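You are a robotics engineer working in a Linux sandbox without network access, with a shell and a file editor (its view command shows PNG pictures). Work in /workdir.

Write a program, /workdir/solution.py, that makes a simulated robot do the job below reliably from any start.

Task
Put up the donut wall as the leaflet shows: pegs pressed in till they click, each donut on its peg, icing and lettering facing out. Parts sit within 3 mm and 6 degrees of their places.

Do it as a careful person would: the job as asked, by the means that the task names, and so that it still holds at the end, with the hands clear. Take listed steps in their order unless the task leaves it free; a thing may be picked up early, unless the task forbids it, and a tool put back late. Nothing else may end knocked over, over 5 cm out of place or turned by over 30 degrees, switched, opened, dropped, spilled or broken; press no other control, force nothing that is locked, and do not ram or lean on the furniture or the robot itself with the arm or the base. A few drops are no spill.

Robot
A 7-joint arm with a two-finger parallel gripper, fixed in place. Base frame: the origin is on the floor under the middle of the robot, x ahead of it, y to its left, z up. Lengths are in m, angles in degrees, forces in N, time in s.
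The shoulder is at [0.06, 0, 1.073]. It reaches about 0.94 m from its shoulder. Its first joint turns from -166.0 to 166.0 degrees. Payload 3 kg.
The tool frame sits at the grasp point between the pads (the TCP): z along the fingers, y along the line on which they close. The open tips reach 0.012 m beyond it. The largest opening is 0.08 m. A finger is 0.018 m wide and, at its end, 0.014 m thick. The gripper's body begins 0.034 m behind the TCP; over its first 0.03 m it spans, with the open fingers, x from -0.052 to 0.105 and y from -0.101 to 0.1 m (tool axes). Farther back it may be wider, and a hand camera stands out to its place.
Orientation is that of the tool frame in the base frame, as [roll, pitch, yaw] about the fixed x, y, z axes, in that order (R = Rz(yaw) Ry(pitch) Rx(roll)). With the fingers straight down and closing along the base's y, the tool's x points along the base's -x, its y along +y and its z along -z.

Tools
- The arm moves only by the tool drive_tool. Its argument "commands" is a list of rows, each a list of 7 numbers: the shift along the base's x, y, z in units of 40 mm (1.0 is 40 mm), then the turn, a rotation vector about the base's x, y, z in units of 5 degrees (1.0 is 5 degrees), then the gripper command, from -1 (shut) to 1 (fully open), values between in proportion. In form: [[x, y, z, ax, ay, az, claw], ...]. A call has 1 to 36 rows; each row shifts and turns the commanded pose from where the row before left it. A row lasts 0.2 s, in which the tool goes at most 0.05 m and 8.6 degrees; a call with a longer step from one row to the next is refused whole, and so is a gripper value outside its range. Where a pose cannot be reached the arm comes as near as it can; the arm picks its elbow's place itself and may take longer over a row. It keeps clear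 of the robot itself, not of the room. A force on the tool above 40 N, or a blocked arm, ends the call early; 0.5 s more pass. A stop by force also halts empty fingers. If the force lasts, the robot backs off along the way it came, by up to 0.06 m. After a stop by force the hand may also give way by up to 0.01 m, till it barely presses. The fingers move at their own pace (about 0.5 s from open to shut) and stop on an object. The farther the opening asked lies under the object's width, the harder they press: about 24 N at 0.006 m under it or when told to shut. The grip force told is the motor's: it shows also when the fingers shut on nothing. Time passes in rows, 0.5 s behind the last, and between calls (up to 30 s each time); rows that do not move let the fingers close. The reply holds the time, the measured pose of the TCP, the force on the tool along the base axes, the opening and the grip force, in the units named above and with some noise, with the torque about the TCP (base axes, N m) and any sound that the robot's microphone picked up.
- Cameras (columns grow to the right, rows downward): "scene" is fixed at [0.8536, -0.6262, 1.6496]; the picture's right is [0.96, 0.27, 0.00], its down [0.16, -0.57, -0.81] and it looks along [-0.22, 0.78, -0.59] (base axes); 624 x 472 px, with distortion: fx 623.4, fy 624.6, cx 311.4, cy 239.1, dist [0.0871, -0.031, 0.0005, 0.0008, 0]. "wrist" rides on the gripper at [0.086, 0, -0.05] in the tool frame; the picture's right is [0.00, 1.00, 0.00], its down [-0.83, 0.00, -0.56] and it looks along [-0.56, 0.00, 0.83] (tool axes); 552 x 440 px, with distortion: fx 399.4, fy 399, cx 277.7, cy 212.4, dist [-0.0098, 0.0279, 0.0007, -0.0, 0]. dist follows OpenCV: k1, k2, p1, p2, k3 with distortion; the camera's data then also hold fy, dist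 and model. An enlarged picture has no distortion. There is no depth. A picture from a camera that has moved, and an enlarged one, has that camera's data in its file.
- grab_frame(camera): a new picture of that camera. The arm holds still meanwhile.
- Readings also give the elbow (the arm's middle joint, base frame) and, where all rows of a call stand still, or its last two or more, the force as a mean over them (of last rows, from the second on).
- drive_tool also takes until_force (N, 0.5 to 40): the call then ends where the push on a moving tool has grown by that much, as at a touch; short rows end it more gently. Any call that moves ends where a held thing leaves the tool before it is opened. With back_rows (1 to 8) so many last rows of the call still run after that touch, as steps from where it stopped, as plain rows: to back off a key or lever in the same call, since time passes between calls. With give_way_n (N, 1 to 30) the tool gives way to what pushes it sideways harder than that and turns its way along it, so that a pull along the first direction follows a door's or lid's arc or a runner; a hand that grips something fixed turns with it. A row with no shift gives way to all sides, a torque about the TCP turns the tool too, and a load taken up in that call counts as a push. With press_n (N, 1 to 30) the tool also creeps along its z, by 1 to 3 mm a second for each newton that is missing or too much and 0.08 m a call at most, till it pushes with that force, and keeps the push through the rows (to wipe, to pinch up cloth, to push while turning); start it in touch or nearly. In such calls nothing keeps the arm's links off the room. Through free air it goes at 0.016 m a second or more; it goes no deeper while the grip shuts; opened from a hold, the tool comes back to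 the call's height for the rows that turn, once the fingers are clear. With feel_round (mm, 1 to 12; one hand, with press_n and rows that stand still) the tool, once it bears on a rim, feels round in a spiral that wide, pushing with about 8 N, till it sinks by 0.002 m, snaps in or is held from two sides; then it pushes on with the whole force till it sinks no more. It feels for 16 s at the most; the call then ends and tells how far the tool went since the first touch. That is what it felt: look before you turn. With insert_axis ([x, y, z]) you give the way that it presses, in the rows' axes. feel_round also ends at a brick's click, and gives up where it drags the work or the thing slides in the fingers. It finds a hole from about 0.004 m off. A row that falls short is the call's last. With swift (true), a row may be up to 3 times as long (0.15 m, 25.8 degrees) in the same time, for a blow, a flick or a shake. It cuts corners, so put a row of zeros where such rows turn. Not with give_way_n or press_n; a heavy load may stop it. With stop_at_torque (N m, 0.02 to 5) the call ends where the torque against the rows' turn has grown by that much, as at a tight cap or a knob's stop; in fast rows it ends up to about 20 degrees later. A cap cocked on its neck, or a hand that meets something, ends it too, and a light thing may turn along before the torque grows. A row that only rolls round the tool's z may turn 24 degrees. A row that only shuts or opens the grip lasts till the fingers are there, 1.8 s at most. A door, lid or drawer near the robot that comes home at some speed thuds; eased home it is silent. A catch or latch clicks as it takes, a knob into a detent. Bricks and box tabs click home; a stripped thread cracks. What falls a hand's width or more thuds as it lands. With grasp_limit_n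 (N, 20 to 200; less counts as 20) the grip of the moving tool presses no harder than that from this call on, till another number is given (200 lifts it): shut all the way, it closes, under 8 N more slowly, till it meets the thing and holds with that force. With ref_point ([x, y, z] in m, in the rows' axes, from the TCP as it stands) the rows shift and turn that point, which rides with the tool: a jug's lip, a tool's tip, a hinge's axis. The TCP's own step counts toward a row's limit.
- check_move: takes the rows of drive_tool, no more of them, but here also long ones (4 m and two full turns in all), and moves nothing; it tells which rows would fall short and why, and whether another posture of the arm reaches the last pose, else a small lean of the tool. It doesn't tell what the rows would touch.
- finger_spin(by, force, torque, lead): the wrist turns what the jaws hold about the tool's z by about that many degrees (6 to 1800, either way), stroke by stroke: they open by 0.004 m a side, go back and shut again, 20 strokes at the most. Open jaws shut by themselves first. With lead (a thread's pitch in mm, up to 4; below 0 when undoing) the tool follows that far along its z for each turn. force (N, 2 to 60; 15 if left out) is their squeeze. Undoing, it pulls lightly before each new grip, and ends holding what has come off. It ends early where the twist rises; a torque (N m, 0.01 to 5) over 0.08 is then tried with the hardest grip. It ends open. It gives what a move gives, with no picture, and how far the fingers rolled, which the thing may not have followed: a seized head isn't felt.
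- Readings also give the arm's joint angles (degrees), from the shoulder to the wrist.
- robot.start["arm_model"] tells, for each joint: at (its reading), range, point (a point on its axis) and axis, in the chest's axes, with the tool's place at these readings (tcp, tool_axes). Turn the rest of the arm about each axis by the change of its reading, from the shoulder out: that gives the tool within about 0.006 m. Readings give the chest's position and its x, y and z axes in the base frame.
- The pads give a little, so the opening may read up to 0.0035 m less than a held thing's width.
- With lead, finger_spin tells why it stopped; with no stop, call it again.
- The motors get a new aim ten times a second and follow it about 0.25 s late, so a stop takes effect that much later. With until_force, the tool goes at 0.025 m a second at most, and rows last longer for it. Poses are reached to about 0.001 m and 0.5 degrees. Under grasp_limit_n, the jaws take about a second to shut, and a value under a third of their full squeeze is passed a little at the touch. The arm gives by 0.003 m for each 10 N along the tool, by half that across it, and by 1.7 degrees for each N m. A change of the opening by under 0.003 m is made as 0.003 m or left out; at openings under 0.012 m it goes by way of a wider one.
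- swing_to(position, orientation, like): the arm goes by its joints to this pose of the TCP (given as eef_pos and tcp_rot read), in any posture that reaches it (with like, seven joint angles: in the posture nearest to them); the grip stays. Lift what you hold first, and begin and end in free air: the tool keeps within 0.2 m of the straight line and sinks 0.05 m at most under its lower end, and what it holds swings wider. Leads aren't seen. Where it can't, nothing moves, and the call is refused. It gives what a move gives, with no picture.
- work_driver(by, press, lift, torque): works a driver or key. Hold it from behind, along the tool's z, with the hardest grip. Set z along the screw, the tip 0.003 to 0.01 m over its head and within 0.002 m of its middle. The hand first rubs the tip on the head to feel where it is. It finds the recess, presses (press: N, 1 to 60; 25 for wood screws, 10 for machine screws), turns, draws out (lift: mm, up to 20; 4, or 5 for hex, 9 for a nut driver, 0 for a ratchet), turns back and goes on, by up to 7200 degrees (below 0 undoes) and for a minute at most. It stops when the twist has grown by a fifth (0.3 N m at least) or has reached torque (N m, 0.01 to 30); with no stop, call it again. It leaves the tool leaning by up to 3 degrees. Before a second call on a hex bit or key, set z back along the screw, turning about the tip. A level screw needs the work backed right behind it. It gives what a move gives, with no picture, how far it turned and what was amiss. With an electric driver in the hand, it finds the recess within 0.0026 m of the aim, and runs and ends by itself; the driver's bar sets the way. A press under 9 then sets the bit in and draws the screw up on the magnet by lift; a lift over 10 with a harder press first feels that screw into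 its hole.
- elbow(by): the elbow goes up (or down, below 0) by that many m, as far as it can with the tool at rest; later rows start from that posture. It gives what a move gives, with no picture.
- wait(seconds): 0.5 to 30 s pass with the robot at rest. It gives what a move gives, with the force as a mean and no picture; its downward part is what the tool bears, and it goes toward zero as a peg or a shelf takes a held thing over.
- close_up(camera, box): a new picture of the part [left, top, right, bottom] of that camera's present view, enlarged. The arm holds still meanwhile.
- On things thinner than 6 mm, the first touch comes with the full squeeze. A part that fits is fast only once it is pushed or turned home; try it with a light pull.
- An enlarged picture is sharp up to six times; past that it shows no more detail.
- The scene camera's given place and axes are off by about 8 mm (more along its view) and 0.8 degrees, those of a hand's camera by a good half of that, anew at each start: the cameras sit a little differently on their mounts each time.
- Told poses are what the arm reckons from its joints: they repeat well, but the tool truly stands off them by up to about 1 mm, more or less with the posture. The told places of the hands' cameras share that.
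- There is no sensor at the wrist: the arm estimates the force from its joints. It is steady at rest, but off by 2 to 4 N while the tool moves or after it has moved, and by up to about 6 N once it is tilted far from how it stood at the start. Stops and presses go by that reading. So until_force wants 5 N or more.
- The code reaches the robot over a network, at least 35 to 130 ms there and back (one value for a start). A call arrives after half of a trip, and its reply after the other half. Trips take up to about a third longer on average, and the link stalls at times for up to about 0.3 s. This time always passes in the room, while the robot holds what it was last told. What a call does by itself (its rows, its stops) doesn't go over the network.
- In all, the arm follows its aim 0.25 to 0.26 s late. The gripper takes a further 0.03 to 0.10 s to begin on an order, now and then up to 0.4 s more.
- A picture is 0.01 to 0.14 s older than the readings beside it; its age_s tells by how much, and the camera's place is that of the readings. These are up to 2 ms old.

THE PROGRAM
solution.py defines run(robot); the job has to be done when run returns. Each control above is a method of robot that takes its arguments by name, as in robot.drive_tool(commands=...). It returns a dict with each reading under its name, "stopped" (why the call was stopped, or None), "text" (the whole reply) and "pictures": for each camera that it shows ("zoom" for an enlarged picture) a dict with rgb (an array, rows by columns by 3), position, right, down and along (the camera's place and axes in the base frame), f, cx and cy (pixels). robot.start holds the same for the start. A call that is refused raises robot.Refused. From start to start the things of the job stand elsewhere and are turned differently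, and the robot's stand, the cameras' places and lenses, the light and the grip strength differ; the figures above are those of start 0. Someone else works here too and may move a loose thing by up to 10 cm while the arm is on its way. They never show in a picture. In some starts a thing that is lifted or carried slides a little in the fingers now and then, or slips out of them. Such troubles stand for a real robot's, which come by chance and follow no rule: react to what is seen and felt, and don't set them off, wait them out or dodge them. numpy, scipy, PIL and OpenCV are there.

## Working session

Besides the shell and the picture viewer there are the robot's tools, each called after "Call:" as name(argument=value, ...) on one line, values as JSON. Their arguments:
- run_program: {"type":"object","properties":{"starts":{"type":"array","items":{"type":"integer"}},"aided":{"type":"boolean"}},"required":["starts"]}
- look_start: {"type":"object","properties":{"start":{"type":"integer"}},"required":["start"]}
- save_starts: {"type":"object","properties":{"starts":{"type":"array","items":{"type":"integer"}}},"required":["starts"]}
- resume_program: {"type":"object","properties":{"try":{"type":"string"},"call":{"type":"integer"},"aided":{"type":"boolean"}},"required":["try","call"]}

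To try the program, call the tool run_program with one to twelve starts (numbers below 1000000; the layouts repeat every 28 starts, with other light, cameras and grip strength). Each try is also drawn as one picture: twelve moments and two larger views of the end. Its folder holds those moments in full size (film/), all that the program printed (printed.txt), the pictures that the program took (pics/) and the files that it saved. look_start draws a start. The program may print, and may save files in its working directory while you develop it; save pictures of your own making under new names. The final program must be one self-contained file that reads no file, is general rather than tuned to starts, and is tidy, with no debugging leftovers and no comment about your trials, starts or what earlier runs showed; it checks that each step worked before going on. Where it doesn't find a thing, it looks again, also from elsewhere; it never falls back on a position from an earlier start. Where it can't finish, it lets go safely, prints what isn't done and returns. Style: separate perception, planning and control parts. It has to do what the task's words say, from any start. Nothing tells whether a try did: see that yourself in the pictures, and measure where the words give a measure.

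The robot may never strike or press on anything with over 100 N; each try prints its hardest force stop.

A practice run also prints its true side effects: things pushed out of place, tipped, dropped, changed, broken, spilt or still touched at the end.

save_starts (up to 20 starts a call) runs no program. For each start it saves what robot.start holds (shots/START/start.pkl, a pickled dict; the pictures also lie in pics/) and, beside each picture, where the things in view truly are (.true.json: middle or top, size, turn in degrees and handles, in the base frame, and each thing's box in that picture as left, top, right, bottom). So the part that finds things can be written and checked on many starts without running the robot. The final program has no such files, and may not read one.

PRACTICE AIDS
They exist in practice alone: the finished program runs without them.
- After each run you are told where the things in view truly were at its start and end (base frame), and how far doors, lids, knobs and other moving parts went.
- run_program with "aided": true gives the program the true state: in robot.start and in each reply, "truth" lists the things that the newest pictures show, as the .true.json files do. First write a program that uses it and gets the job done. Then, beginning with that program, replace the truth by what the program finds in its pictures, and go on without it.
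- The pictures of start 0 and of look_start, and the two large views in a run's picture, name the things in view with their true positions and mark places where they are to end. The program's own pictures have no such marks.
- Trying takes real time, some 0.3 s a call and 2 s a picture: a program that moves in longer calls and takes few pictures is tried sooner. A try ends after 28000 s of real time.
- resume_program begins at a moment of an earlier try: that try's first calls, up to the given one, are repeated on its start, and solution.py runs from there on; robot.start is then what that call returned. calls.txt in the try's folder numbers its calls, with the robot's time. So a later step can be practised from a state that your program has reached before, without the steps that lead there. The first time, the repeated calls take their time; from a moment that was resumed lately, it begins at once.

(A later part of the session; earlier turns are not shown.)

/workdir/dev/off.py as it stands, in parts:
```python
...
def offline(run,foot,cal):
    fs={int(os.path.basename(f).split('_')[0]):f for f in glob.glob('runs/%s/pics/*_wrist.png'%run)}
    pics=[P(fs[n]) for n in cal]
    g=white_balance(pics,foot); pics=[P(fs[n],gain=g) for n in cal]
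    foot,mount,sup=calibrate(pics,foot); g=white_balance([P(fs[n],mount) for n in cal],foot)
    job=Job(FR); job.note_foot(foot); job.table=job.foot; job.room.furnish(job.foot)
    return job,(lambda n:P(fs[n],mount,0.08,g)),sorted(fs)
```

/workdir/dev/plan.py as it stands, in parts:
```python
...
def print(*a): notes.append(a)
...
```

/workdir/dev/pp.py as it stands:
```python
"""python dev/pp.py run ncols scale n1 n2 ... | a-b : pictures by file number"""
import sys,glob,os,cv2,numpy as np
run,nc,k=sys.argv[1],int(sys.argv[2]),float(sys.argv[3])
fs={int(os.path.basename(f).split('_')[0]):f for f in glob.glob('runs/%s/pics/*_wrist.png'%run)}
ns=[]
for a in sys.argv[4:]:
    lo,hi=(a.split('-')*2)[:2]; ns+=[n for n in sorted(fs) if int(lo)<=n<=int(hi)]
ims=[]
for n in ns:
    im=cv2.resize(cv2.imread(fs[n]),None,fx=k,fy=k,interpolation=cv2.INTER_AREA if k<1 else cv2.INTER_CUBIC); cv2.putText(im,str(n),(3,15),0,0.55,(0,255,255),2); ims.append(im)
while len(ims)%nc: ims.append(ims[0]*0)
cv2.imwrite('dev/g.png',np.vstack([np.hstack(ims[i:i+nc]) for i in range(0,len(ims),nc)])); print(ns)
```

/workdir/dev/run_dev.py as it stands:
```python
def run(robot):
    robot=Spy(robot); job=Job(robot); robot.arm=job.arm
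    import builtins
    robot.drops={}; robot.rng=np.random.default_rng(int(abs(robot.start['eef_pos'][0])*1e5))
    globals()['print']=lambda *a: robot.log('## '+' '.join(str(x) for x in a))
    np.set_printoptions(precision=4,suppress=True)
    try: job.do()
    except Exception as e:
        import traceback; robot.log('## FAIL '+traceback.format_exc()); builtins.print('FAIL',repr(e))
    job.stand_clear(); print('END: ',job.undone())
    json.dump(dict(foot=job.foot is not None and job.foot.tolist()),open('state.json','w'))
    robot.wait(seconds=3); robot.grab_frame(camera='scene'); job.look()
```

```bash
cd /workdir && cat src/d1_arm.py src/d2_bench.py
```

```text
# ------------------------------------------------------------------------------------------------
# Control: the arm
# ------------------------------------------------------------------------------------------------
class Dropped(Trouble):
    """The held thing has left the fingers."""


# What the hand carries: its boxes and the direction to keep up, in the tool frame; a check that it
# is still there; and the tool's pose at which it was taken.
Load = collections.namedtuple("Load", "boxes up present origin", defaults=((), None, None, None))


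class Arm:
    """Moves the robot and keeps track of its commanded pose, its grip and what it has heard."""

    def __init__(self, robot, room):
        self.robot, self.room = robot, room
        self.reading = robot.start
        self.aim = self.tool
        self.width, self.load = 0.08, Load()
        self.mount, self.gain = np.eye(4), np.ones(3)
        self.clicked = False
        self.random = np.random.default_rng(0)

    @property
    def tool(self):
        rotation = Rotation.from_euler("xyz", self.reading["tcp_rot"], degrees=True)
        return pose(rotation.as_matrix(), self.reading["eef_pos"])

    @property
    def joints(self):
        return np.radians(self.reading["joint angles"])

    @property
    def opening(self):
        return self.reading["opening"]

    @property
    def squeeze(self):
        return self.reading["grip_force"]

    @property
    def alarmed(self):
        """Whether the last call was cut short since the grip went slack."""
        return "left the tool" in (self.reading["stopped"] or "")

    def _note(self, reading):
        self.reading = reading
        self.clicked |= any("heard" in line and ("snap" in line or "click" in line)
                            for line in reading["text"].splitlines())
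        if reading["stopped"]:
            self.aim = self.tool
        slack = self.alarmed or self.opening < 0.005 or self.squeeze < 0.4
        if self.load.present and slack and not self.load.present():
            self.load = Load()
            raise Dropped("it slipped out of the fingers")

    def _drive(self, steps, **options):
        """Runs rows of (shift, rotation vector). Returns whether all of them ran."""
        claw = float(np.clip(self.width / 0.04 - 1, -1, 1))
        rows = [[*map(float, way / 0.04), *map(float, twist / 5), claw] for way, twist in steps]
        for first in range(0, len(rows), 36):
            try:
                reading = self.robot.drive_tool(commands=rows[first:first + 36], **options)
            except self.robot.Refused as refusal:
                self.aim = self.tool
                raise Trouble(f"a move was refused: {refusal}") from refusal
            self._note(reading)
            if self.reading["stopped"]:
                return False
        return True

    def toward(self, goal, speed=0.15, **options):
        """Moves the commanded pose in a straight line to the goal. Returns whether it got there."""
        for _ in range(4):
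            way, twist = difference(self.aim, goal)
            rows = max(np.linalg.norm(way) / (0.2 * speed), np.linalg.norm(twist) / min(7.0, 60 * speed))
            shares = np.ones(1 + int(rows)) if rows < 2 else np.r_[0.3, 0.7, np.ones(int(rows)), 0.6, 0.2]
            self.aim = goal
            if self._drive([(way * share, twist * share) for share in shares / shares.sum()], **options):
                return True
            if not self.alarmed:
                break
        return False

    def move(self, goal, speed=0.15):
        """A move through free air, which has to arrive."""
        self.toward(goal, speed)
        distance, angle = apart(self.tool, goal)
        if distance > 0.008 or angle > 4:
            self.aim = self.tool
            raise Trouble("the arm did not get to where it was sent")

    def arrive(self, goal, speed=0.08, point=(0, 0, 0)):
        """A move through free air that brings this point of the tool exactly to its place."""
        self.move(goal, speed)
        for _ in range(2):
            miss = carry(goal, point) - carry(self.tool, point)
            if np.linalg.norm(miss) < 0.0007:
                break
            self.toward(shift(0.7 * miss) @ self.aim, speed)
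        if apart(self.aim, self.tool)[0] > 0.002:
            self.aim = self.tool

    def press(self, newtons, axis, feel=None):
        """Pushes along the axis, if asked feeling round for a hole first."""
        options = {"feel_round": feel} if feel else {}
        self._drive([(np.zeros(3), np.zeros(3))] * 10, press_n=newtons, insert_axis=list(map(float, axis)), **options)
        self.aim = self.tool

    def grip(self, width, newtons=200):
        self.width = width
        self._drive([(np.zeros(3), np.zeros(3))], grasp_limit_n=newtons)

    def feels_something(self):
        """Whether the fingers, which are not shut, still press on anything."""
        return any(self.robot.wait(seconds=0.5)["grip_force"] > 0.45 for _ in range(3))

    def rest(self, seconds):
        self._note(self.robot.wait(seconds=seconds))

    def _swing(self, joints, splits=2):
        tool = forward(joints)[0]
        with warnings.catch_warnings():
            warnings.simplefilter("ignore")
            angles = Rotation.from_matrix(tool[:3, :3]).as_euler("xyz", degrees=True)
        try:
            reading = self.robot.swing_to(position=place(tool).tolist(), orientation=angles.tolist(),
                                          like=np.degrees(joints).tolist())
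        except self.robot.Refused:
            halfway = (self.joints + joints) / 2
            return splits > 0 and self._swing(halfway, splits - 1) and self._swing(joints, splits - 1)
        self.aim = tool
        self._note(reading)
        return not reading["stopped"]

    def get_clear(self):
        """Draws the hand back along its fingers, or lifts it, if it is close to something."""
        tools = [self.tool, self.tool @ shift(0, 0, -0.06), shift(0, 0, 0.06) @ self.tool]
        here, back, up = self.room.hand_gap(tools, self.opening, self.load.boxes, but=["unseen"])
        if here < 0.008 and max(back, up) > here:
            self.toward(tools[1] if back > min(up, 0.008) else tools[2], 0.05, until_force=15)

    def travel(self, goal):
        """Goes to a posture by a route that keeps clear of the room, and a load low over the table."""
        for margin, detour in ((0.035, 0.03), (0.025, 0.07), (0.025, 0.15), (0.025, 9), (0.015, 9), (0.015, 9)):
            held = self.opening, self.load.boxes, self.load.up
            route = self.room.route(self.joints, goal, held, margin, detour if self.load.boxes else 9, self.random)
            if route is None:
                self.get_clear()
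                continue
            stops = [self.joints]
            for node in route:
                stops += list(np.linspace(stops[-1], node, 2 + int(joint_distance(stops[-1], node) / 1.3))[1:])
            if all(self._swing(stop) for stop in stops[1:]):
                return
        raise Trouble("found no way for the arm")

    def look(self):
        return Picture(self.robot.grab_frame(camera="wrist")["pictures"]["wrist"], self.mount, self.gain, self.opening)


# ------------------------------------------------------------------------------------------------
# Control: looking and handling
# ------------------------------------------------------------------------------------------------
SURVEY = {"left": (-0.05, 0.30), "right": (-0.08, -0.27), "front": (-0.15, 0.0), "behind": (0.12, 0.16),
          "far left": (-0.08, 0.46), "far right": (-0.15, -0.40)}
SCREENS = ("foot", "board", "board holder", "leaflet", "letters", "hung sign", "hung donuts", "load")


class Bench:
    """The table and what is known to be on it; finds things, takes them and puts them down."""

    def __init__(self, robot):
        self.room = Room()
        self.arm = Arm(robot, self.room)
        self.table = None
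        self.loose_donuts, self.mishaps = [], []

    def look(self, but=()):
        """A picture in which the big things that are known, but for those named, count as hiding the view."""
        picture = self.arm.look()
        things = {**self.room.things, "load": [box.moved(picture.tool) for box in self.arm.load.boxes]}
        return picture.behind([box for name in SCREENS if name not in but for box in things.get(name, [])], 0.003)

    def begin(self, options, sequel=lambda option: option):
        """Goes to the beginning of the best option, and returns that option or None."""
        option = self.room.choose(options, self.arm.joints, sequel)
        if option:
            self.arm.travel(option.joints)
        return option

    def view(self, target, azimuths, elevations, distance, but=()):
        """A picture of the target from the handiest of these directions, or None."""
        for further in (0, 0.06, 0.14):
            if self.begin(views(self.room, target, azimuths, elevations, distance + further)):
                return self.look(but)
        return None

    def close_views(self, target, distance, elevations=(62, 72, 50), but=()):
        """Pictures of the target, each from another side."""
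        azimuths = heading(target - SHOULDER) + np.array([-45, 45, -20, 20, 0, -70, 70, -100, 100, -135, 135, 180])
        for _ in range(3):
            picture = len(azimuths) and self.view(target, azimuths, elevations, distance, but)
            if not picture:
                return
            yield picture
            askew = np.abs(np.sin(np.radians(azimuths - heading(target - picture.eye))))
            azimuths = azimuths[np.argsort(-askew)][:np.sum(askew > 0.6)]

    def survey(self, first, but=(), everywhere=True):
        """Wide pictures of the table: of the parts named first, then of the others, then from other sides."""
        names = list(first) + [name for name in SURVEY if name not in first and everywhere]
        for side, distance in ((0, 0.52), (50, 0.42))[:1 + everywhere]:
            for name in names:
                target = carry(self.table, (*SURVEY[name], 0))
                azimuths = heading(target - SHOULDER) + np.array([side, -side, side + 25, -side - 25])
                picture = self.view(target, azimuths, (78, 70, 62, 54), distance, but)
                if picture:
                    yield picture

    def note_donuts(self, donuts):
        self.loose_donuts = donuts
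        self.room.things["donuts"] = [box for _, donut in donuts for box in donut_boxes(donut)]

    def see_donuts(self, picture):
        """Takes in the loose donuts that the picture shows, and forgets those that it shows to be gone."""
        def gone(face, donut):
            return (picture.shows(carry(donut, grid([-0.03, 0.03], [-0.03, 0.03], [0]))).all()
                    and picture.looks_down_on(place(donut)) and face_of(picture, donut) != face)

        seen = [item for item in find_donuts(picture, [donut for _, donut in self.loose_donuts])
                if self.on_table(item[1])]
        self.note_donuts(seen + [(face, donut) for face, donut in self.loose_donuts
                                 if all(apart(donut, other)[0] > 0.035 for _, other in seen) and not gone(face, donut)])
        return seen

    def other_donuts(self, donut):
        return [(face, other) for face, other in self.loose_donuts if apart(other, donut)[0] > 0.033]

    def find_fallen(self, shape, pictures, known, first=()):
        """Follows up these spots, then the shape's paints in wide pictures. Gives each find with its close pictures."""
        size, tried = 2 * np.abs(np.concatenate(list(shape.surfaces.values()))).max(), []
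        foot, = self.room.things["foot"]
        seen = (spot for picture in pictures for spot in patches(picture, shape, known, foot)[:4])
        for spot in itertools.chain(first, seen):
            if self.on_table(shift(spot)) and all(np.linalg.norm(spot - other) > 0.035 for other in tried):
                tried.append(spot)
                self.room.things["fallen"] = [Box.on(shift(spot - 0.015 * Z), [size + 0.02] * 3)]
                close = list(self.close_views(spot, 0.11 + 1.3 * size, (58, 68, 48)))
                self.room.things["fallen"] = []
                thing = locate(close, shape, spot, known) if len(close) > 1 else None
                if thing is not None:
                    self.see_donuts(close[0])
                    yield thing, close

    def on_table(self, thing):
        return self.room.inside(place(thing)) > -0.015

    def mishaps_at(self, thing):
        """How often something went wrong at the place of this thing."""
        return sum(apart(thing, other)[0] < 0.02 for other in self.mishaps)

    def descend(self, tool, width):
        """Brings the open fingers round a thing; raises if they meet something on the way."""
        arm = self.arm
        arm.width = width
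        self.room.grasps_tried.append(tool)
        arm.move(tool @ shift(0, 0, -0.03))
        before = arm.reading["force"][2]
        arm.toward(tool, 0.05, until_force=8)
        if apart(arm.tool, tool)[0] > 0.003 and arm.reading["stopped"]:
            arm.move(arm.tool @ shift(0, 0, -0.04))
            raise Trouble("the fingers met something")
        bears = arm.reading["force"][2] > before + 4.5
        arm.arrive(shift(0, 0, max(place(arm.tool)[2] - place(tool)[2], 0) + 0.0015) @ tool if bears else tool)

    def hold(self, boxes, present, upright=False):
        """Notes that the things in these boxes are now in the hand."""
        back = inverse(self.arm.tool)
        up = back[:3, 2] if upright else None
        self.arm.load = Load([box.moved(back) for box in boxes], up, present, self.arm.tool)

    def pinch(self, tool, width, thickness, boxes, upright=False):
        """Takes hold of a rigid thing of this thickness."""
        arm = self.arm
        self.descend(tool, width)
        arm.grip(0)
        if abs(arm.opening - thickness) > 0.004:
            self.let_go(width, 0.06)
            raise Trouble("the fingers missed their hold")
        self.hold(boxes, lambda: arm.opening > 0.005, upright)

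    def let_go(self, width, back):
        """Opens the fingers and draws the hand back along them."""
        self.arm.load = Load()
        self.arm.grip(width)
        with contextlib.suppress(Trouble):
            self.arm.move(self.arm.aim @ shift(0, 0, -back))

    def set_down(self, tool):
        """Lowers the held thing from above this pose of the tool till it stands, and lets go of it."""
        self.arm.toward(shift(0, 0, -0.002) @ tool, 0.05, until_force=6)
        self.let_go(min(self.arm.opening + 0.022, 0.08), 0.06)

    def put_back(self):
        """Returns the held thing to where it was taken; failing that, sets it down where it is."""
        arm, origin = self.arm, self.arm.load.origin
        try:
            if np.linalg.norm((place(arm.tool) - place(origin))[:2]) > 0.003:
                option = self.begin([Option(cost, [shift(0, 0, rise) @ origin, origin])
                                     for cost, rise in ((0, 0.08), (2, 0.05))])
                if option:
                    arm.arrive(shift(0, 0, -0.005) @ option.tools[0])
        finally:
            if arm.load.boxes:
                self.set_down(shift(0, 0, (place(origin) - place(arm.tool))[2]) @ arm.tool)

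    def see_table(self):
        """A wide picture of the table before the foot."""
        picture = next(self.survey(["front"]), None)
        if not picture:
            raise Trouble("found no view of the table")
        self.see_donuts(picture)
        return picture

    def plan_move(self, table, options, resting, boxes, sequel=lambda thing: True):
        """One of these grasps, and a place that is free in the picture and from which the sequel is possible; or Nones.

        `resting` turns a grasp's hold into the thing's pose over a spot and the hold in which it is let go there.
        """
        clearance, room, places = clearance_in(table), self.room.supposing(unseen=[], sign=[]), {}

        def place_for(option):
            rest, hold = resting(option.hold)
            key = (rest @ hold).round(3).tobytes(), rest.round(3).tobytes()
            if key not in places:
                spots = [spot._replace(hold=spot.hold @ rest)
                         for spot in free_places(room, clearance, rest @ hold, boxes(rest))]
                places[key] = room.choose_first(spots, option.joints, lambda spot: sequel(spot.hold))[0]
            return places[key]

        return self.room.choose_first(options, self.arm.joints, place_for)

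    def put_down(self, option):
        """Sets the held thing down in one of the free places."""
        self.arm.travel(option.joints)
        self.arm.move(shift(0, 0, 0.025) @ option.tools[1])
        self.set_down(option.tools[1])
```

```bash
cd /workdir && sed -n 440,515p runs/041_start113/calls.txt | tr '\n' ';' | sed 's/drive_tool/d/g; s/swing_to/s/g; s/grab_frame/G/g; s/ s / /g'; echo; ls runs/041_start113/pics/*.png | sed 's/.*\///; s/_wrist.png//' | tr '\n' ' '
```

```text
440 659.4 G;441 661.0 s;442 663.7 s;443 666.5 s;444 666.5 G;445 669.4 s;446 669.5 G;447 672.3 wait;448 674.4 s;449 674.5 G;450 676.8 s;451 676.8 G;452 679.2 s;453 679.2 G;454 683.3 s;455 685.3 s;456 686.2 s;457 686.3 G;458 688.2 s;459 689.8 s;460 692.1 s;461 694.4 s;462 696.9 s;463 697.9 s;464 697.9 G;465 699.5 s;466 701.0 s;467 703.1 s;468 705.4 s;469 705.4 G;470 708.5 s;471 709.7 s;472 711.8 s;473 711.9 G;474 715.0 s;475 715.1 G;476 717.3 s;477 717.4 G;478 719.8 s;479 719.8 G;480 723.9 s;481 725.7 s;482 726.8 s;483 726.9 G;484 728.3 s;485 730.6 s;486 732.9 s;487 734.7 s;488 734.8 G;489 736.3 s;490 738.9 s;491 741.4 s;492 743.6 s;493 743.7 G;494 746.7 s;495 748.0 s;496 750.0 s;497 750.1 G;498 753.1 s;499 753.2 G;500 755.4 s;501 755.5 G;502 758.5 s;503 758.5 G;504 763.4 s;505 765.2 s;506 766.3 s;507 766.4 G;508 767.8 s;509 770.0 s;510 772.4 s;511 774.2 s;512 774.3 G;513 775.8 s;514 777.3 s;515 779.5 s;
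000_scene.png 000 003 006 008 010 013 017 020 023 025 029 041 057 060 062 079 082 084 088 091 104 115 127 139 151 163 175 187 198 209 221 232 235 238 241 243 253 261 266 269 274 276 278 289 294 301 304 309 311 314 325 332 337 340 344 346 348 351 354 357 361 373 386 388 390 393 405 415 419 422 427 429 431 441 448 451 454 459 463 466 477 482 485 488 493 495 498 500 502 506 513 519 523 525 527 529 533 538 544 548 550 552 554 558 563 569 572 574 576 578 582 588 594 597 599 601 603 607 612 617 622 624 626 628 632 637 642 646 648 651 653 657 662 667 671 673 675 677 682 688 693 697 699 701 703 717 719 721 
```

```bash
cd /workdir && cat src/c2_grasps.py; sed -n 1,139p src/a_head.py
```

```text
# ------------------------------------------------------------------------------------------------
# Planning: views, grasps and ways into place
# ------------------------------------------------------------------------------------------------
# How far the board can rock in its slot.
ROCK = 2.0
# Azimuths from straight ahead, elevations, distance and roll.
CALIBRATION_VIEWS = [((0, 25, -25), (74, 66), 0.5, 0), ((0,), (60, 52), 0.32, 0), ((-90, -65), (62, 70, 80), 0.28, 0),
                     ((0,), (70, 62, 54), 0.30, 180), ((90, 65), (62, 70, 80), 0.28, 0)]


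def viewpoint(target, azimuth, elevation, distance, roll=0.0):
    """The tool pose from which the camera looks at the target, along this azimuth and so steeply down.

    With no roll the hand rides under the camera's far side; with a roll of 180, under its near side.
    """
    along = bearing(azimuth) * np.cos(np.radians(elevation)) - Z * np.sin(np.radians(elevation))
    right = bearing(azimuth + 90)
    camera = pose(np.c_[right, np.cross(along, right), along], target - distance * along)
    return camera @ turn(Z, roll) @ inverse(CAMERA)


def downward(position, azimuth):
    """The tool pose with the fingers straight down and the camera toward this azimuth."""
    return pose(np.c_[bearing(azimuth), bearing(azimuth - 90), -Z], position)


def views(room, target, azimuths, elevations, distance):
    """Unblocked views of the target. Azimuths and elevations come in the order of preference."""
    options = [Option(0.12 * (i + j), [viewpoint(target, azimuth, elevation, distance, roll)])
               for i, azimuth in enumerate(azimuths) for j, elevation in enumerate(elevations) for roll in (0, 180)]
    gaps = room.hand_gap([option.tools[0] for option in options], 0.08)
    tall = [box for name in ("board", "leaflet") for box in room.things.get(name, []) if not box.holds(target, 0.02)]
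    return [option for option, gap in zip(options, gaps)
            if gap > 0.02 and not any(box.hides(place(option.tools[0] @ CAMERA), target) for box in tall)]


def grasps(room, thing, holds, opening, back, lift):
    """The ways to take a thing: from `back` behind the hold, then up by `lift`.

    `holds` are pairs of a cost and the tool's pose in the thing's frame. Tight and repeated ones cost more.
    """
    tools = np.array([thing @ hold for _, hold in holds])
    holds, tools = list(itertools.compress(holds, within_reach(tools))), tools[within_reach(tools)]
    if not holds:
        return []
    paths = [tools @ shift(0, 0, -back * share) for share in (1, 0.5, 0.2, 0)]
    gaps = np.min([room.hand_gap(path, opening, but=("unseen", "table")) for path in paths], 0)
    above = box_gaps(tools, HAND_BOXES + finger_boxes(opening), room.things["table"])
    repeats = sum(((np.linalg.norm(tools[:, :3, 3] - place(tried), axis=1) < 0.015)
                   & (np.abs(tools[:, :3, 1] @ tried[:3, 1]) > 0.95)
                   & (tools[:, :3, 2] @ tried[:3, 2] > 0.9) for tried in room.grasps_tried), np.zeros(len(tools)))
    return [Option(cost + 60 * max(0.012 - gap, 0) + 1.5 * repeat, [start, tool, shift(0, 0, lift) @ tool], hold)
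            for (cost, hold), start, tool, gap, height, repeat in zip(holds, paths[0], tools, gaps, above, repeats)
            if gap > 0.002 and height > 0.0005]


def edge_holds(heights, offsets, tilts, skews=(0,), rolls=(0,)):
    """Holds from above on a thing that is thin along its x: off its middle, tilted in its plane, askew to it."""
    return [(12 * abs(offset) + 0.03 * abs(tilt) + 0.02 * abs(skew) + 0.04 * abs(roll) + 60 * (height - heights[0]),
             downward((0, offset, height), side + skew) @ turn(Y, tilt) @ turn(X, roll))
            for height, offset, side, tilt, skew, roll
            in itertools.product(heights, offsets, (90, -90), tilts, skews, rolls)]


def pinched(hold):
    """The hold on a light, boxy thing once the shutting fingers have turned it square to them."""
    axis = np.cross(hold[:3, 1], max([X, Y, Z, -X, -Y, -Z], key=lambda normal: normal @ hold[:3, 1]))
    return pose(turn(unit(axis), np.degrees(np.arcsin(np.linalg.norm(axis))))[:3, :3] @ hold[:3, :3], place(hold))


def between_fingers(size, hold):
    """The width of a boxy thing in this hold."""
    return size[np.argmax(np.abs(hold[:3, 1]))]


def round_holds(height, tilts=(0,)):
    """Holds from above on a round thing, from every side; tilted ones are shallower."""
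    return [(0.06 * abs(tilt),
             downward((0, 0, 0), azimuth) @ turn(Y, tilt) @ shift(0, 0, -height - 0.00012 * abs(tilt)))
            for azimuth in range(0, 360, 15) for tilt in tilts]


def lying_holds(along, azimuths, skews, tilts, offsets=(0,)):
    """Holds from above on a peg that lies with its x down; at azimuth 0 the camera is toward its free end."""
    return [(0.02 * abs(tilt) + 0.04 * abs(skew) + 600 * spare + 150 * abs(offset), shift(0, 0, along) @ turn(Y, -90)
             @ downward((0, 0, 0.007 + 0.00012 * min(abs(tilt), 30) + spare), azimuth + skew) @ shift(offset, 0, 0)
             @ turn(Y, tilt))
            for azimuth, skew, tilt, offset, spare
            in itertools.product(azimuths, skews, tilts, offsets, (0.0003, 0.0015, 0.003))]


BOARD_HOLDS = [(cost + 100 * abs(hold[1, 3]), hold)
               for cost, hold in edge_holds((0.190, 0.194, 0.198), either_way(0.02), either_way(8, 16, 24, 32, 40))]
SIGN_HOLDS = edge_holds((0.033, 0.037), either_way(0.02), either_way(10, 20, 30))
SIGN_FETCHES = edge_holds((0.030, 0.037), either_way(0.017, 0.034, 0.048), (-20, 0, 20, 28, 35, 42), either_way(20, 32),
                          either_way(12, 21, 28))
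PEG_HOLDS_BY_TILT = [[(0.15 * tilt, downward((0, 0, PEG_BODY - 0.008), azimuth) @ turn(Y, -tilt))
                      for azimuth in range(0, 360, 15)] for tilt in (0, 10, 20)]
DONUT_HOLDS = round_holds(0.004, (*either_way(12, 24, 36), 48))

# Holds for things that have fallen: near the sign's ends, across a peg, and all round a donut.
SIGN_END_HOLDS = [(2 + 200 * (height - 0.007) + 0.02 * abs(tilt - 45) + 0.08 * abs(skew),
                   shift(SIGN[2] / 2 * Z) @ turn(Y, roll) @ downward((0, 0.05 * end, height), 90 * side + skew)
                   @ turn(Y, -end * side * tilt))
                  for roll, end, side, height, tilt, skew in itertools.product(
                      (0, 90, 180, 270), (1, -1), (1, -1), (0.007, 0.009), (-15, 0, 15, 30, 45, 60), either_way(20))]
FALLEN_PEG_HOLDS = sum(PEG_HOLDS_BY_TILT, lying_holds(0.035, (0,), (0,), (0, -12, -20, -27)))
PEG_FETCHES = (lying_holds(PEG_SIZE[2] / 2 - PEG_TENON, (0, 180), either_way(15, 30), either_way(14, 27))
               + lying_holds(PEG_SIZE[2] / 2 - PEG_TENON, (90, -90), either_way(5, 12), (*either_way(14, 27), 42, 58),
                             either_way(0.008))
               + [(2, turn(X, 180) @ downward((0, 0, -0.006), azimuth) @ turn(Y, 44)) for azimuth in range(0, 360, 20)])
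TURNING_HOLDS = [(200 * back, downward((0, 0, 0), azimuth) @ turn(Y, tilt) @ shift(0, 0, -back))
                 for azimuth in range(0, 360, 15) for tilt in range(-180, 180, 12) for back in (0.002, 0.005, 0.008)]


def upright_hold(hold):
    """The same hold on a round thing, with the thing's frame turned so that the camera is toward its x."""
    return turn(Z, -90 - heading(hold[:, 1])) @ hold


def on_end(hold):
    """The pose over a spot in which the sign stands on one end, with the hand that so holds it at the other."""
    return shift(SIGN[1] / 2 * Z) @ turn(X, 90 * np.sign(hold[1, 3])) @ shift(-SIGN[2] / 2 * Z)


def on_its_side(hold):
    """The pose over a spot in which a peg lies, and the same hold on it with the hand on top."""
    hold = pinched(hold) if hold[0, 2] > 0.8 else hold
    return shift(PEG_RADIUS * Z) @ turn(Y, 90), turn(Z, -heading(hold[:, 2])) @ hold


def laying(hold):
    """The best pose over a spot in which to let go of a donut so held, so that it ends icing up; and its cost.

    The hand may keep it from lying level or from touching the table; then it topples or sinks the rest of the way.
    """
    hand, ways = np.concatenate([box.filled(1) for box in HAND_BOXES + finger_boxes(0.072)]), []
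    for tilt in either_way(15, 30, 45, 55, 62, 68):
        resting = DONUT_HEIGHT / 2 + 0.018 * abs(np.sin(np.radians(tilt))) + 0.002
        height = max(resting, 0.006 - carry(turn(Y, tilt) @ hold, hand)[:, 2].min())
        ways.append((0.03 * abs(tilt) + 150 * (height - resting), shift(0, 0, height) @ turn(Y, tilt)))
    return min(ways, key=lambda way: way[0])


def free_places(room, clearance, hold, boxes):
    """The ways to set a thing down on bare table. The hold and its boxes are given from the spot for it."""
    outline = np.concatenate([box.filled(0.012) for box in boxes])
    hand = np.concatenate([box.moved(hold).filled(0.02) for box in HAND_BOXES + finger_boxes(0.07)])
    spots = carry(room.middle, grid(np.r_[-0.23:-0.09:0.022], np.r_[-0.4:0.4:0.03], [0]))
    things = [shift(spot) @ turn(Z, yaw) for spot in spots[clearance(spots) > 0.03] for yaw in range(0, 360, 24)]
    spaces = [clearance(carry(thing, outline)).min() * clearance(carry(thing, hand[hand[:, 2] < 0.015])).all()
              for thing in things]
    options = [Option(40 * max(0.04 - space, 0) + 15 * max(0.12 - room.inside(place(thing)), 0)
                      + 3 * abs(np.linalg.norm((place(thing) - SHOULDER)[:2]) - 0.52),
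                      [shift(0, 0, 0.06) @ thing @ hold, thing @ hold, thing @ hold @ shift(0, 0, -0.06)], thing)
               for thing, space in zip(things, spaces) if space > 0.008]
    if not options:
        return []
    gaps = room.hand_gap([option.tools[1:] for option in options], 0.07, but=("table", "unseen")).reshape(-1, 2).min(1)
    usable = (gaps > 0.012) & within_reach(np.array([option.tools[1] for option in options]))
    return sorted(itertools.compress(options, usable), key=lambda option: option.cost)[:150]


def corner_first(side):
    """The board's poses, from its seat, that bring one corner into the slot and then the whole edge.

    The corner is drawn across the slot till it drops in, and along it to its end.
    """
    corner, rim = side * BOARD[1] / 2 * Y, SLOT[2]
    stages = [(-4, -14, 14, 5, 3), (-4, -14, -3, 5, 3), (5, -14, -3.5, 5, 3), (0, -14, -5, 5, 0), (0, -14, -10, 5, 0),
              (0, 4, -10, 5, 0), (0, 4, -11, 0, 0), (0, 1, -17, 0, 0)]
    return [shift(corner + np.array([x, side * y, z]) / 1000 + rim * Z) @ turn(Y, -lean) @ turn(X, -side * tilt)
            @ shift(-corner)
            for x, y, z, tilt, lean in stages]
"""Puts up the donut wall: board into the foot, sign on its tab, six pegs, six donuts.

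Poses are 4 x 4 matrices in the base frame; lengths are in m and angles in degrees, but for the
planner's joint vectors, which are in radians. The frames of the foot, the board and the sign have
their origin in the middle of the underside, x away from the onlooker, y to the left and z up.
A peg's frame lies in its shoulder and a donut's in its middle, with z out of the wall.
"""
import collections
import contextlib
import copy
import functools
import itertools
import warnings

import cv2
import numpy as np
from scipy import ndimage
from scipy.spatial.transform import Rotation

# ------------------------------------------------------------------------------------------------
# The kit and the leaflet's plan
# ------------------------------------------------------------------------------------------------
TABLE_Z = 0.74
FOOT = np.array([0.140, 0.290, 0.032])
SLOT = np.array([0.0128, 0.261, 0.024])
SLOT_X = -0.004
BOARD = np.array([0.012, 0.260, 0.200])
TAB = np.array([0.010, 0.060, 0.016])
BOARD_HOLDER = np.array([0.080, 0.120, 0.035])
SIGN = np.array([0.020, 0.130, 0.042])
PEG_RADIUS, PEG_BODY, PEG_TENON = 0.006, 0.042, 0.009
PEG_SIZE = np.array([2 * PEG_RADIUS, 2 * PEG_RADIUS, PEG_BODY + PEG_TENON])
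PEG_HOLDER = np.array([0.084, 0.136, 0.016])
PEG_PITCH = 0.048
DONUT_RADIUS, DONUT_HOLE, DONUT_HEIGHT = 0.027, 0.0087, 0.020
DONUT_STANDOFF, DONUT_SAG = 0.0165, 0.0027
HOLE_RADIUS = 0.00425
HOLES = [(y, z) for z in (0.158, 0.082) for y in (0.085, 0.0, -0.085)]
PEG_ORDER = [5, 4, 3, 1, 2, 0]
ICINGS = ["pink", "brown", "white", "white", "pink", "brown"]

X, Y, Z = np.eye(3)


class Trouble(Exception):
    """A step did not work."""


class Missing(Trouble):
    """A thing was looked for everywhere in vain."""


# ------------------------------------------------------------------------------------------------
# Geometry
# ------------------------------------------------------------------------------------------------
def unit(v):
    return v / np.maximum(np.linalg.norm(v, axis=-1, keepdims=True), 1e-12)


def pose(rotation=np.eye(3), position=(0, 0, 0)):
    result = np.eye(4)
    result[:3, :3], result[:3, 3] = rotation, position
    return result


def shift(*offset):
    return pose(position=offset if len(offset) == 3 else offset[0])


def turn(axis, degrees):
    return pose(cv2.Rodrigues(np.radians(degrees) * np.asarray(axis, float))[0])


def inverse(frame):
    return pose(frame[:3, :3].T, -frame[:3, :3].T @ frame[:3, 3])


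def carry(frame, points):
    return np.asarray(points) @ frame[:3, :3].T + frame[:3, 3]


def place(frame):
    return frame[:3, 3]


def nudge(step):
    """The small motion that a shift (m) and a rotation vector (degrees) stand for."""
    return pose(cv2.Rodrigues(np.radians(np.asarray(step[3:6], float)))[0], step[:3])


def difference(start, end):
    """Shift and rotation vector (degrees) from one pose to another, in base axes."""
    rotation = Rotation.from_matrix(end[:3, :3] @ start[:3, :3].T)
    return place(end) - place(start), rotation.as_rotvec(degrees=True)


def apart(first, second):
    """Distance and angle between two poses."""
    return tuple(np.linalg.norm(part) for part in difference(first, second))


def standing(x, y, yaw, z=TABLE_Z):
    return shift(x, y, z) @ turn(Z, yaw)


def heading(vector):
    return np.degrees(np.arctan2(vector[1], vector[0]))


def bearing(degrees):
    return np.array([np.cos(np.radians(degrees)), np.sin(np.radians(degrees)), 0.0])


def either_way(*values):
    return (0, *values, *(-value for value in values))


def along_axis(axis, position):
    """A pose whose z is the given axis."""
    axis = unit(axis)
    side = unit(np.cross(axis, X if abs(axis[0]) < 0.9 else Y))
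    return pose(np.c_[np.cross(side, axis), side, axis], position)


def on_wall(board, index, standoff=0.0, sag=0.0):
    """The frame of a peg or donut this far out from a hole of the board; its x points up."""
    y, z = HOLES[index]
    return board @ pose(np.c_[Z, Y, -X], (-BOARD[0] / 2 - standoff, y, z - sag))


def donut_place(board, index):
    return on_wall(board, index, DONUT_STANDOFF, DONUT_SAG)


def lean_of(board):
    """How far the board leans back."""
    return -np.degrees(np.arcsin(board[2, 0]))
```

```bash
cd /workdir && python dev/pp.py 041_start113 3 0.9 461-495
```

```text
[463, 466, 477, 482, 485, 488, 493, 495]
```

View /workdir/dev/g.png

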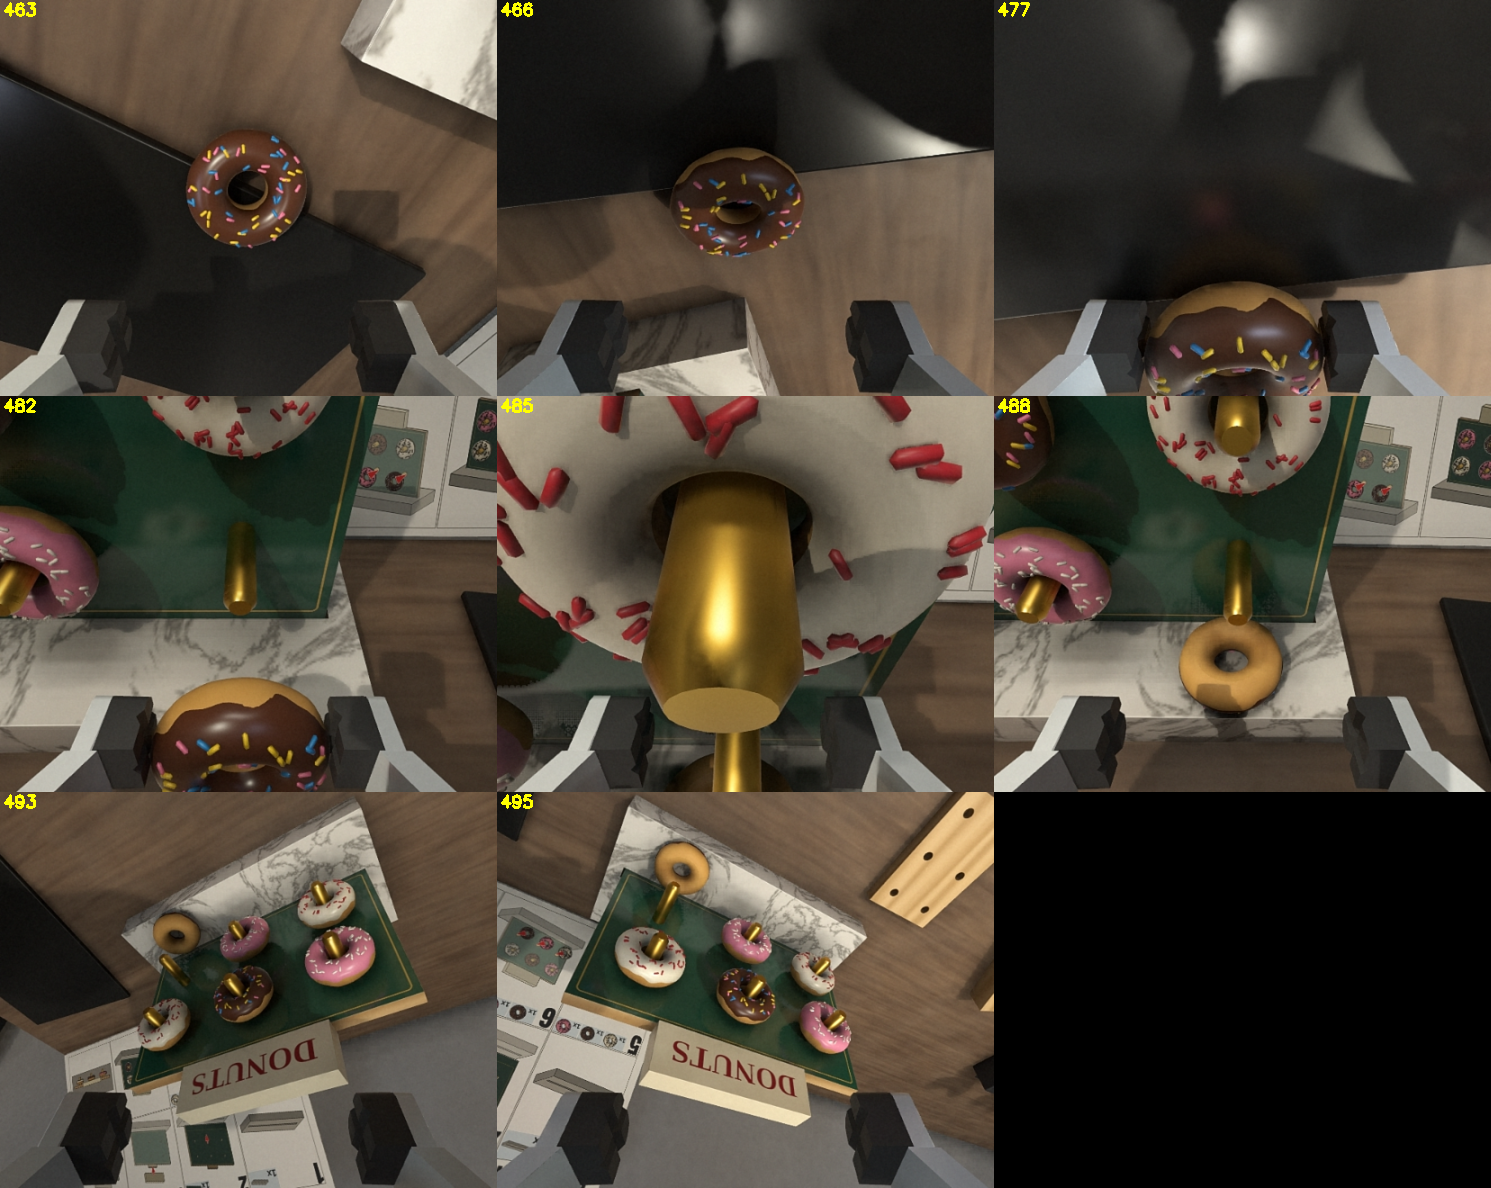

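```bash
cd /workdir && ls runs/042_start219/pics/*.png | sed 's/.*\///; s/_wrist.png//' | tr '\n' ' '; echo; python dev/pp.py 042_start219 8 0.36 380-640; grep -n "HAND_BOXES =" -A12 src/c1_kin.py; sed -n 395,440p runs/041_start113/calls.txt | tr '\n' ';' | sed 's/drive_tool/d/g; s/swing_to/s/g; s/grab_frame/G/g; s/ s / /g'
```

```text
000_scene.png 000 003 006 008 010 013 016 020 024 026 029 033 035 039 056 071 088 090 092 104 107 109 113 117 120 138 140 155 167 181 193 206 218 231 243 256 269 281 295 297 301 311 318 324 327 330 333 336 339 341 351 358 362 365 370 372 374 385 391 394 397 401 403 405 408 410 412 415 426 435 437 440 442 452 458 464 467 470 473 476 478 480 483 489 496 498 500 510 520 522 524 526 536 545 549 552 557 559 561 572 577 587 589 591 595 597 609 618 624 627 633 635 637 647 652 655 658 662 664 667 671 681 685 689 705 708 714 718 720 732 734 736 
[385, 391, 394, 397, 401, 403, 405, 408, 410, 412, 415, 426, 435, 437, 440, 442, 452, 458, 464, 467, 470, 473, 476, 478, 480, 483, 489, 496, 498, 500, 510, 520, 522, 524, 526, 536, 545, 549, 552, 557, 559, 561, 572, 577, 587, 589, 591, 595, 597, 609, 618, 624, 627, 633, 635, 637]
14:HAND_BOXES = [Box.between(np.eye(4), low, high) for low, high in (
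15-    ((-0.022, -0.102, -0.065), (0.022, 0.102, -0.034)), ((-0.031, -0.102, -0.105), (0.031, 0.102, -0.065)),
16-    ((-0.052, -0.017, -0.085), (-0.025, 0.017, -0.044)), ((0.025, -0.015, -0.112), (0.095, 0.015, -0.075)),
17-    ((0.071, -0.02, -0.082), (0.107, 0.02, -0.046)), ((-0.042, -0.042, -0.16), (0.042, 0.042, -0.105)))]
18-
19-
20-def spin(angle, i, j):
21-    """Rotation matrices that turn axis i toward axis j."""
22-    result = np.zeros(np.shape(angle) + (3, 3))
23-    result[..., 3 - i - j, 3 - i - j] = 1
24-    result[..., i, i] = result[..., j, j] = np.cos(angle)
25-    result[..., j, i], result[..., i, j] = np.sin(angle), -np.sin(angle)
26-    return result
395 588.4 G;396 590.2 d;397 592.4 s;398 594.5 s;399 596.6 s;400 598.5 s;401 598.5 G;402 599.8 d;403 602.2 d;404 602.3 G;405 603.5 d;406 605.3 d;407 605.4 G;408 607.4 s;409 609.2 s;410 611.3 s;411 613.4 s;412 613.4 G;413 615.5 s;414 618.4 s;415 620.7 s;416 620.8 G;417 624.5 s;418 629.1 s;419 629.2 G;420 630.2 d;421 632.3 d;422 633.0 d;423 634.2 d;424 635.4 d;425 636.5 wait;426 637.5 wait;427 638.6 wait;428 639.6 wait;429 639.7 G;430 641.5 d;431 648.5 s;432 650.8 s;433 652.5 s;434 652.6 G;435 653.9 d;436 656.3 d;437 656.4 G;438 657.6 d;439 659.4 d;440 659.4 G;
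```

View /workdir/dev/g.png

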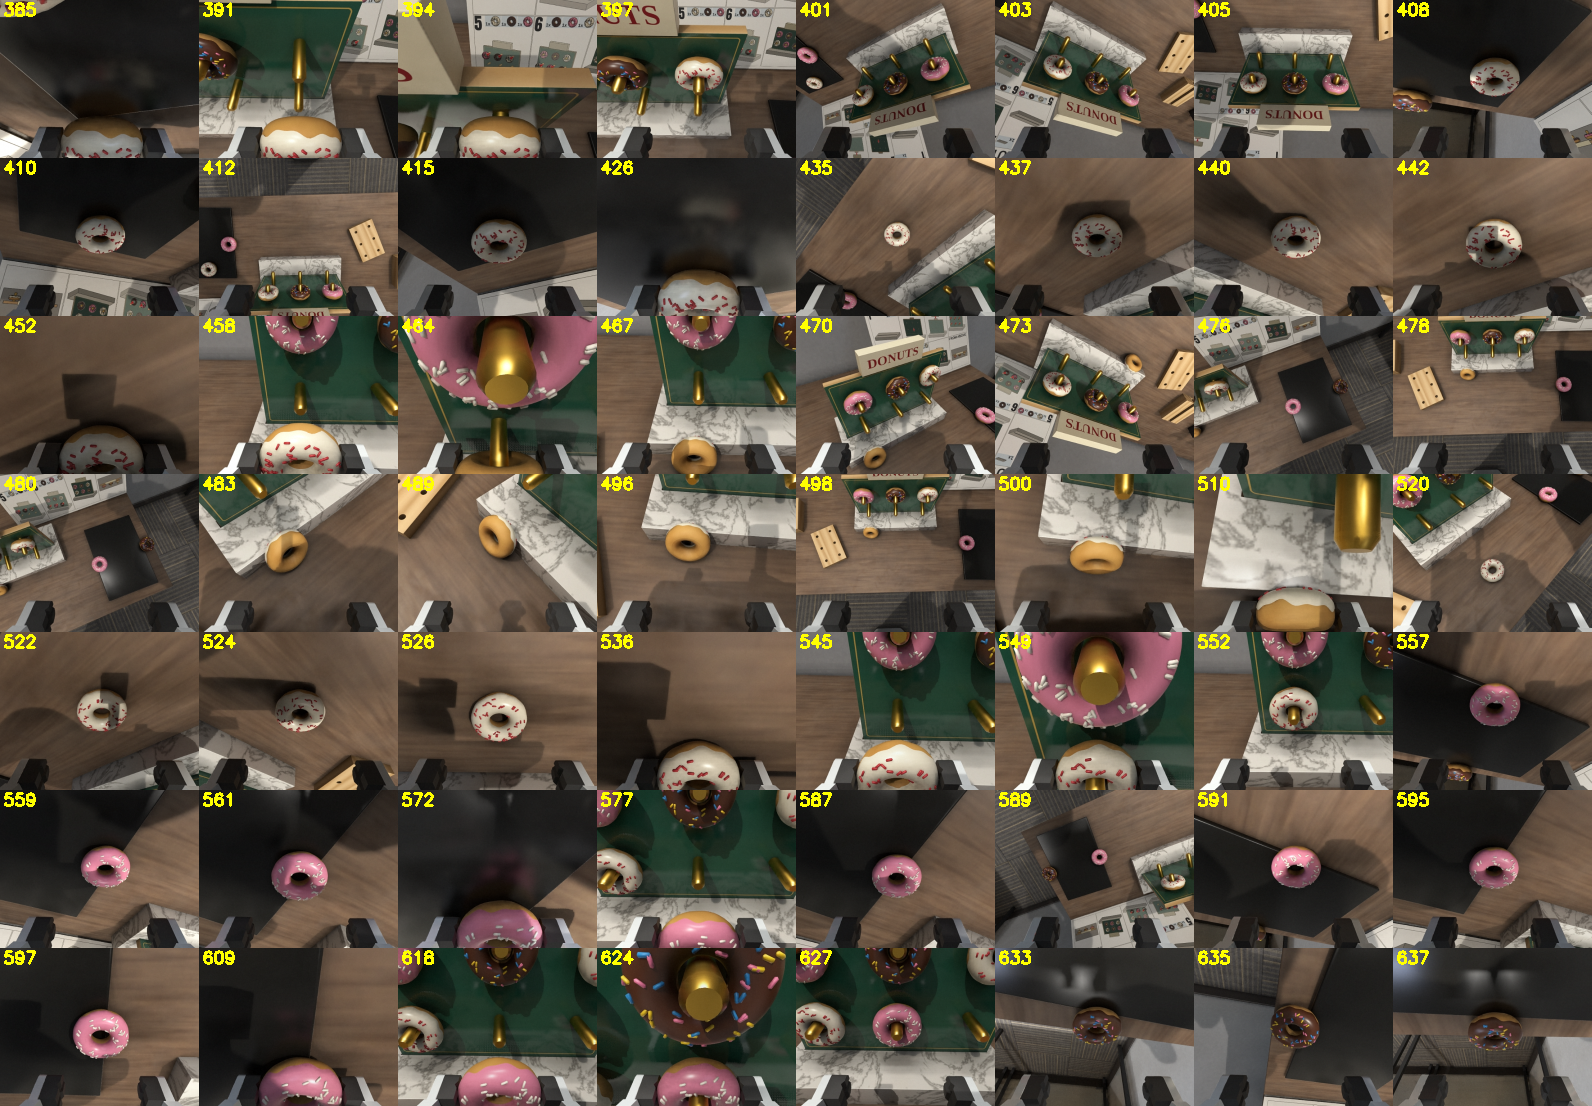

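```bash
cd /workdir && cat dev/resume.py; cat > solution.py <<'EOF'
import numpy as np
def run(robot):
    s = robot.start
    print(s["text"][:900])
    r = robot.grab_frame(camera="wrist")
    print("tool", r["eef_pos"], r["tcp_rot"], r["opening"], r["grip_force"])
    for t in r["truth"]:
        if "donut" in str(t.get("name")) and "sign" not in str(t.get("name")):
            print(t)
EOF
grep -n . runs/042_start219/calls.txt | sed -n 405,440p | cut -d: -f2 | tr '\n' ';' | sed 's/drive_tool/d/g; s/swing_to/s/g; s/grab_frame/G/g; s/ s / /g'
```

```text
"""python dev/resume.py run 'state code' 'action code': a dev build that goes on from a known state"""
import sys,json,glob
run=sys.argv[1]; I=json.load(open('runs/%s/index.json'%run)); foot=json.load(open('runs/%s/state.json'%run))['foot']
T=[t for i in I for t in i['truth']]; g=lambda n:[t for t in T if n in t['name']][-1]
src=''.join(open(f).read() for f in sorted(glob.glob('src/*.py')))+open('dev/dbg.py').read()
dev=open('dev/run_dev.py').read()
setup='''job.note_foot(np.array(%r)); job.table=job.foot; job.room.furnish(job.foot); job.arm.mount=np.array(%r); job.arm.gain=np.array(%r)
    job.room.things['board holder']=[Box.on(standing(*%r,%r),BOARD_HOLDER)]; job.peg_holder=standing(*%r,%r); job.note_pegs([]); job.room.expect_unseen(0.022)
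    %s; job.note_wall(job.seat); job.arm.width=job.arm.opening
    try: %s'''%(foot,I[-1]['mount'],I[-1]['gain'],g('board holder')['centre'][:2],g('board holder')['yaw'],g('peg holder')['centre'][:2],g('peg holder')['yaw'],sys.argv[2],sys.argv[3])
open('solution.py','w').write(src+dev.replace('try: job.do()',setup))
405 632.8 d;406 638.7 s;407 640.5 s;408 643.8 s;409 644.9 s;410 644.9 G;411 647.0 d;412 647.7 d;413 648.5 d;414 650.8 d;415 650.9 G;416 652.0 d;417 653.8 d;418 653.8 G;419 655.7 s;420 657.4 s;421 657.5 G;422 659.4 s;423 661.2 s;424 661.2 G;425 664.0 wait;426 667.7 s;427 667.8 G;428 670.1 s;429 670.2 G;430 673.5 s;431 673.6 G;432 678.7 s;433 680.7 s;434 680.8 G;435 681.8 s;436 684.4 s;437 687.0 s;438 689.1 s;439 689.1 G;440 691.4 s;
```

Call:
resume_program(try="041_start113", call=435, aided=true)

```text
start 113: the program crashed; ended at 654 s after 1 calls; force stops 0; side effects: dw brown1 is still touched; picture: runs/043_start113/film.png
truly, at the start (base frame, m): peg board middle [0.268, 0.648, 0.856], turned 73.0 degrees; donut sign middle [0.45, 0.383, 0.761], turned 55.0 degrees; pink ring donut middle [0.616, 0.108, 0.75], turned -158.0 degrees; brown ring donut middle [0.544, 0.21, 0.75], turned 102.0 degrees; white ring donut middle [0.555, 0.352, 0.75], turned -109.0 degrees; white ring donut middle [0.857, 0.29, 0.756], turned 139.0 degrees; pink ring donut middle [0.78, -0.002, 0.75], turned -151.0 degrees; brown ring donut middle [0.72, 0.256, 0.756], turned -131.0 degrees; donut peg middle [0.343, 0.438, 0.773], turned -43.0 degrees; donut peg middle [0.376, 0.473, 0.773], turned -43.0 degrees; donut peg middle [0.408, 0.508, 0.773], turned -43.0 degrees; donut peg middle [0.379, 0.405, 0.773], turned -43.0 degrees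; donut peg middle [0.411, 0.441, 0.773], turned -43.0 degrees; donut peg middle [0.444, 0.476, 0.773], turned -43.0 degrees; peg holder middle [0.394, 0.457, 0.748], turned -43.0 degrees
truly, at the end (base frame, m): peg board middle [0.625, 0.464, 0.856], turned -45.0 degrees; donut sign middle [0.625, 0.463, 0.969], turned -45.0 degrees; pink ring donut middle [0.548, 0.508, 0.903], turned -56.0 degrees; brown ring donut middle [0.609, 0.448, 0.903], turned -46.0 degrees; white ring donut middle [0.668, 0.387, 0.903], turned 140.0 degrees; white ring donut middle [0.549, 0.509, 0.828], turned 135.0 degrees; pink ring donut middle [0.608, 0.448, 0.828], turned -43.0 degrees; brown ring donut middle [0.639, 0.357, 0.821], turned -39.0 degrees; donut peg middle [0.669, 0.388, 0.905], turned 135.0 degrees; donut peg middle [0.549, 0.508, 0.906], turned -115.0 degrees; donut peg middle [0.669, 0.388, 0.831], turned 136.0 degrees; donut peg middle [0.609, 0.448, 0.831], turned 137.0 degrees; donut peg middle [0.609, 0.448, 0.905], turned -129.0 degrees; marble foot middle [0.629, 0.467, 0.756], turned -45.0 degrees; slate platter middle [0.77, 0.174, 0.743], turned -53.0 degrees; donut wall leaflet middle [0.934, 0.434, 0.873], turned -46.0 degrees
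time: 653.9
eef_pos: [0.637, 0.3544, 0.8317]
tcp_rot: [178.8, -77.4, 46.4]
force: [-2.2, 1.0, 3.2]
torque: [-0.22, 0.51, -0.12]
opening: 0.049
grip_force: 1.2
joint angles: [-18.8, 53.8, 46.8, 113.5, 153.2, 39.7, -23.1]
elbow: [0.3521, -0.0361, 1.214]
joints allow a turn about the tool's z of: [200.0, -230.0]
chest position: [-0.0001, -0.0001, 1.0729]
chest axes: [[1.0, 0.0, 0.0], [0.0, 1.0, 0.0], [0.0, 0.0, 1.0]]
Traceback (most recent call last):
  File "solution.py", line 6, in run
    print("tool", r["eef_pos"], r["tcp_rot"], r["opening"], r["grip_force"])
                  ~^^^^^^^^^^^
KeyError: 'eef_pos'
```

```bash
cd /workdir && cat > solution.py <<'EOF'
def run(robot):
    s = robot.start
    print(s["text"][:330])
    for k in range(2):
        r = robot.grab_frame(camera="wrist")
        for t in r["truth"]:
            if "ring" in str(t.get("name")):
                print(k, {a: b for a, b in t.items() if a not in ("box",)})
        robot.wait(seconds=1)
EOF
```

```text
(no output)
```

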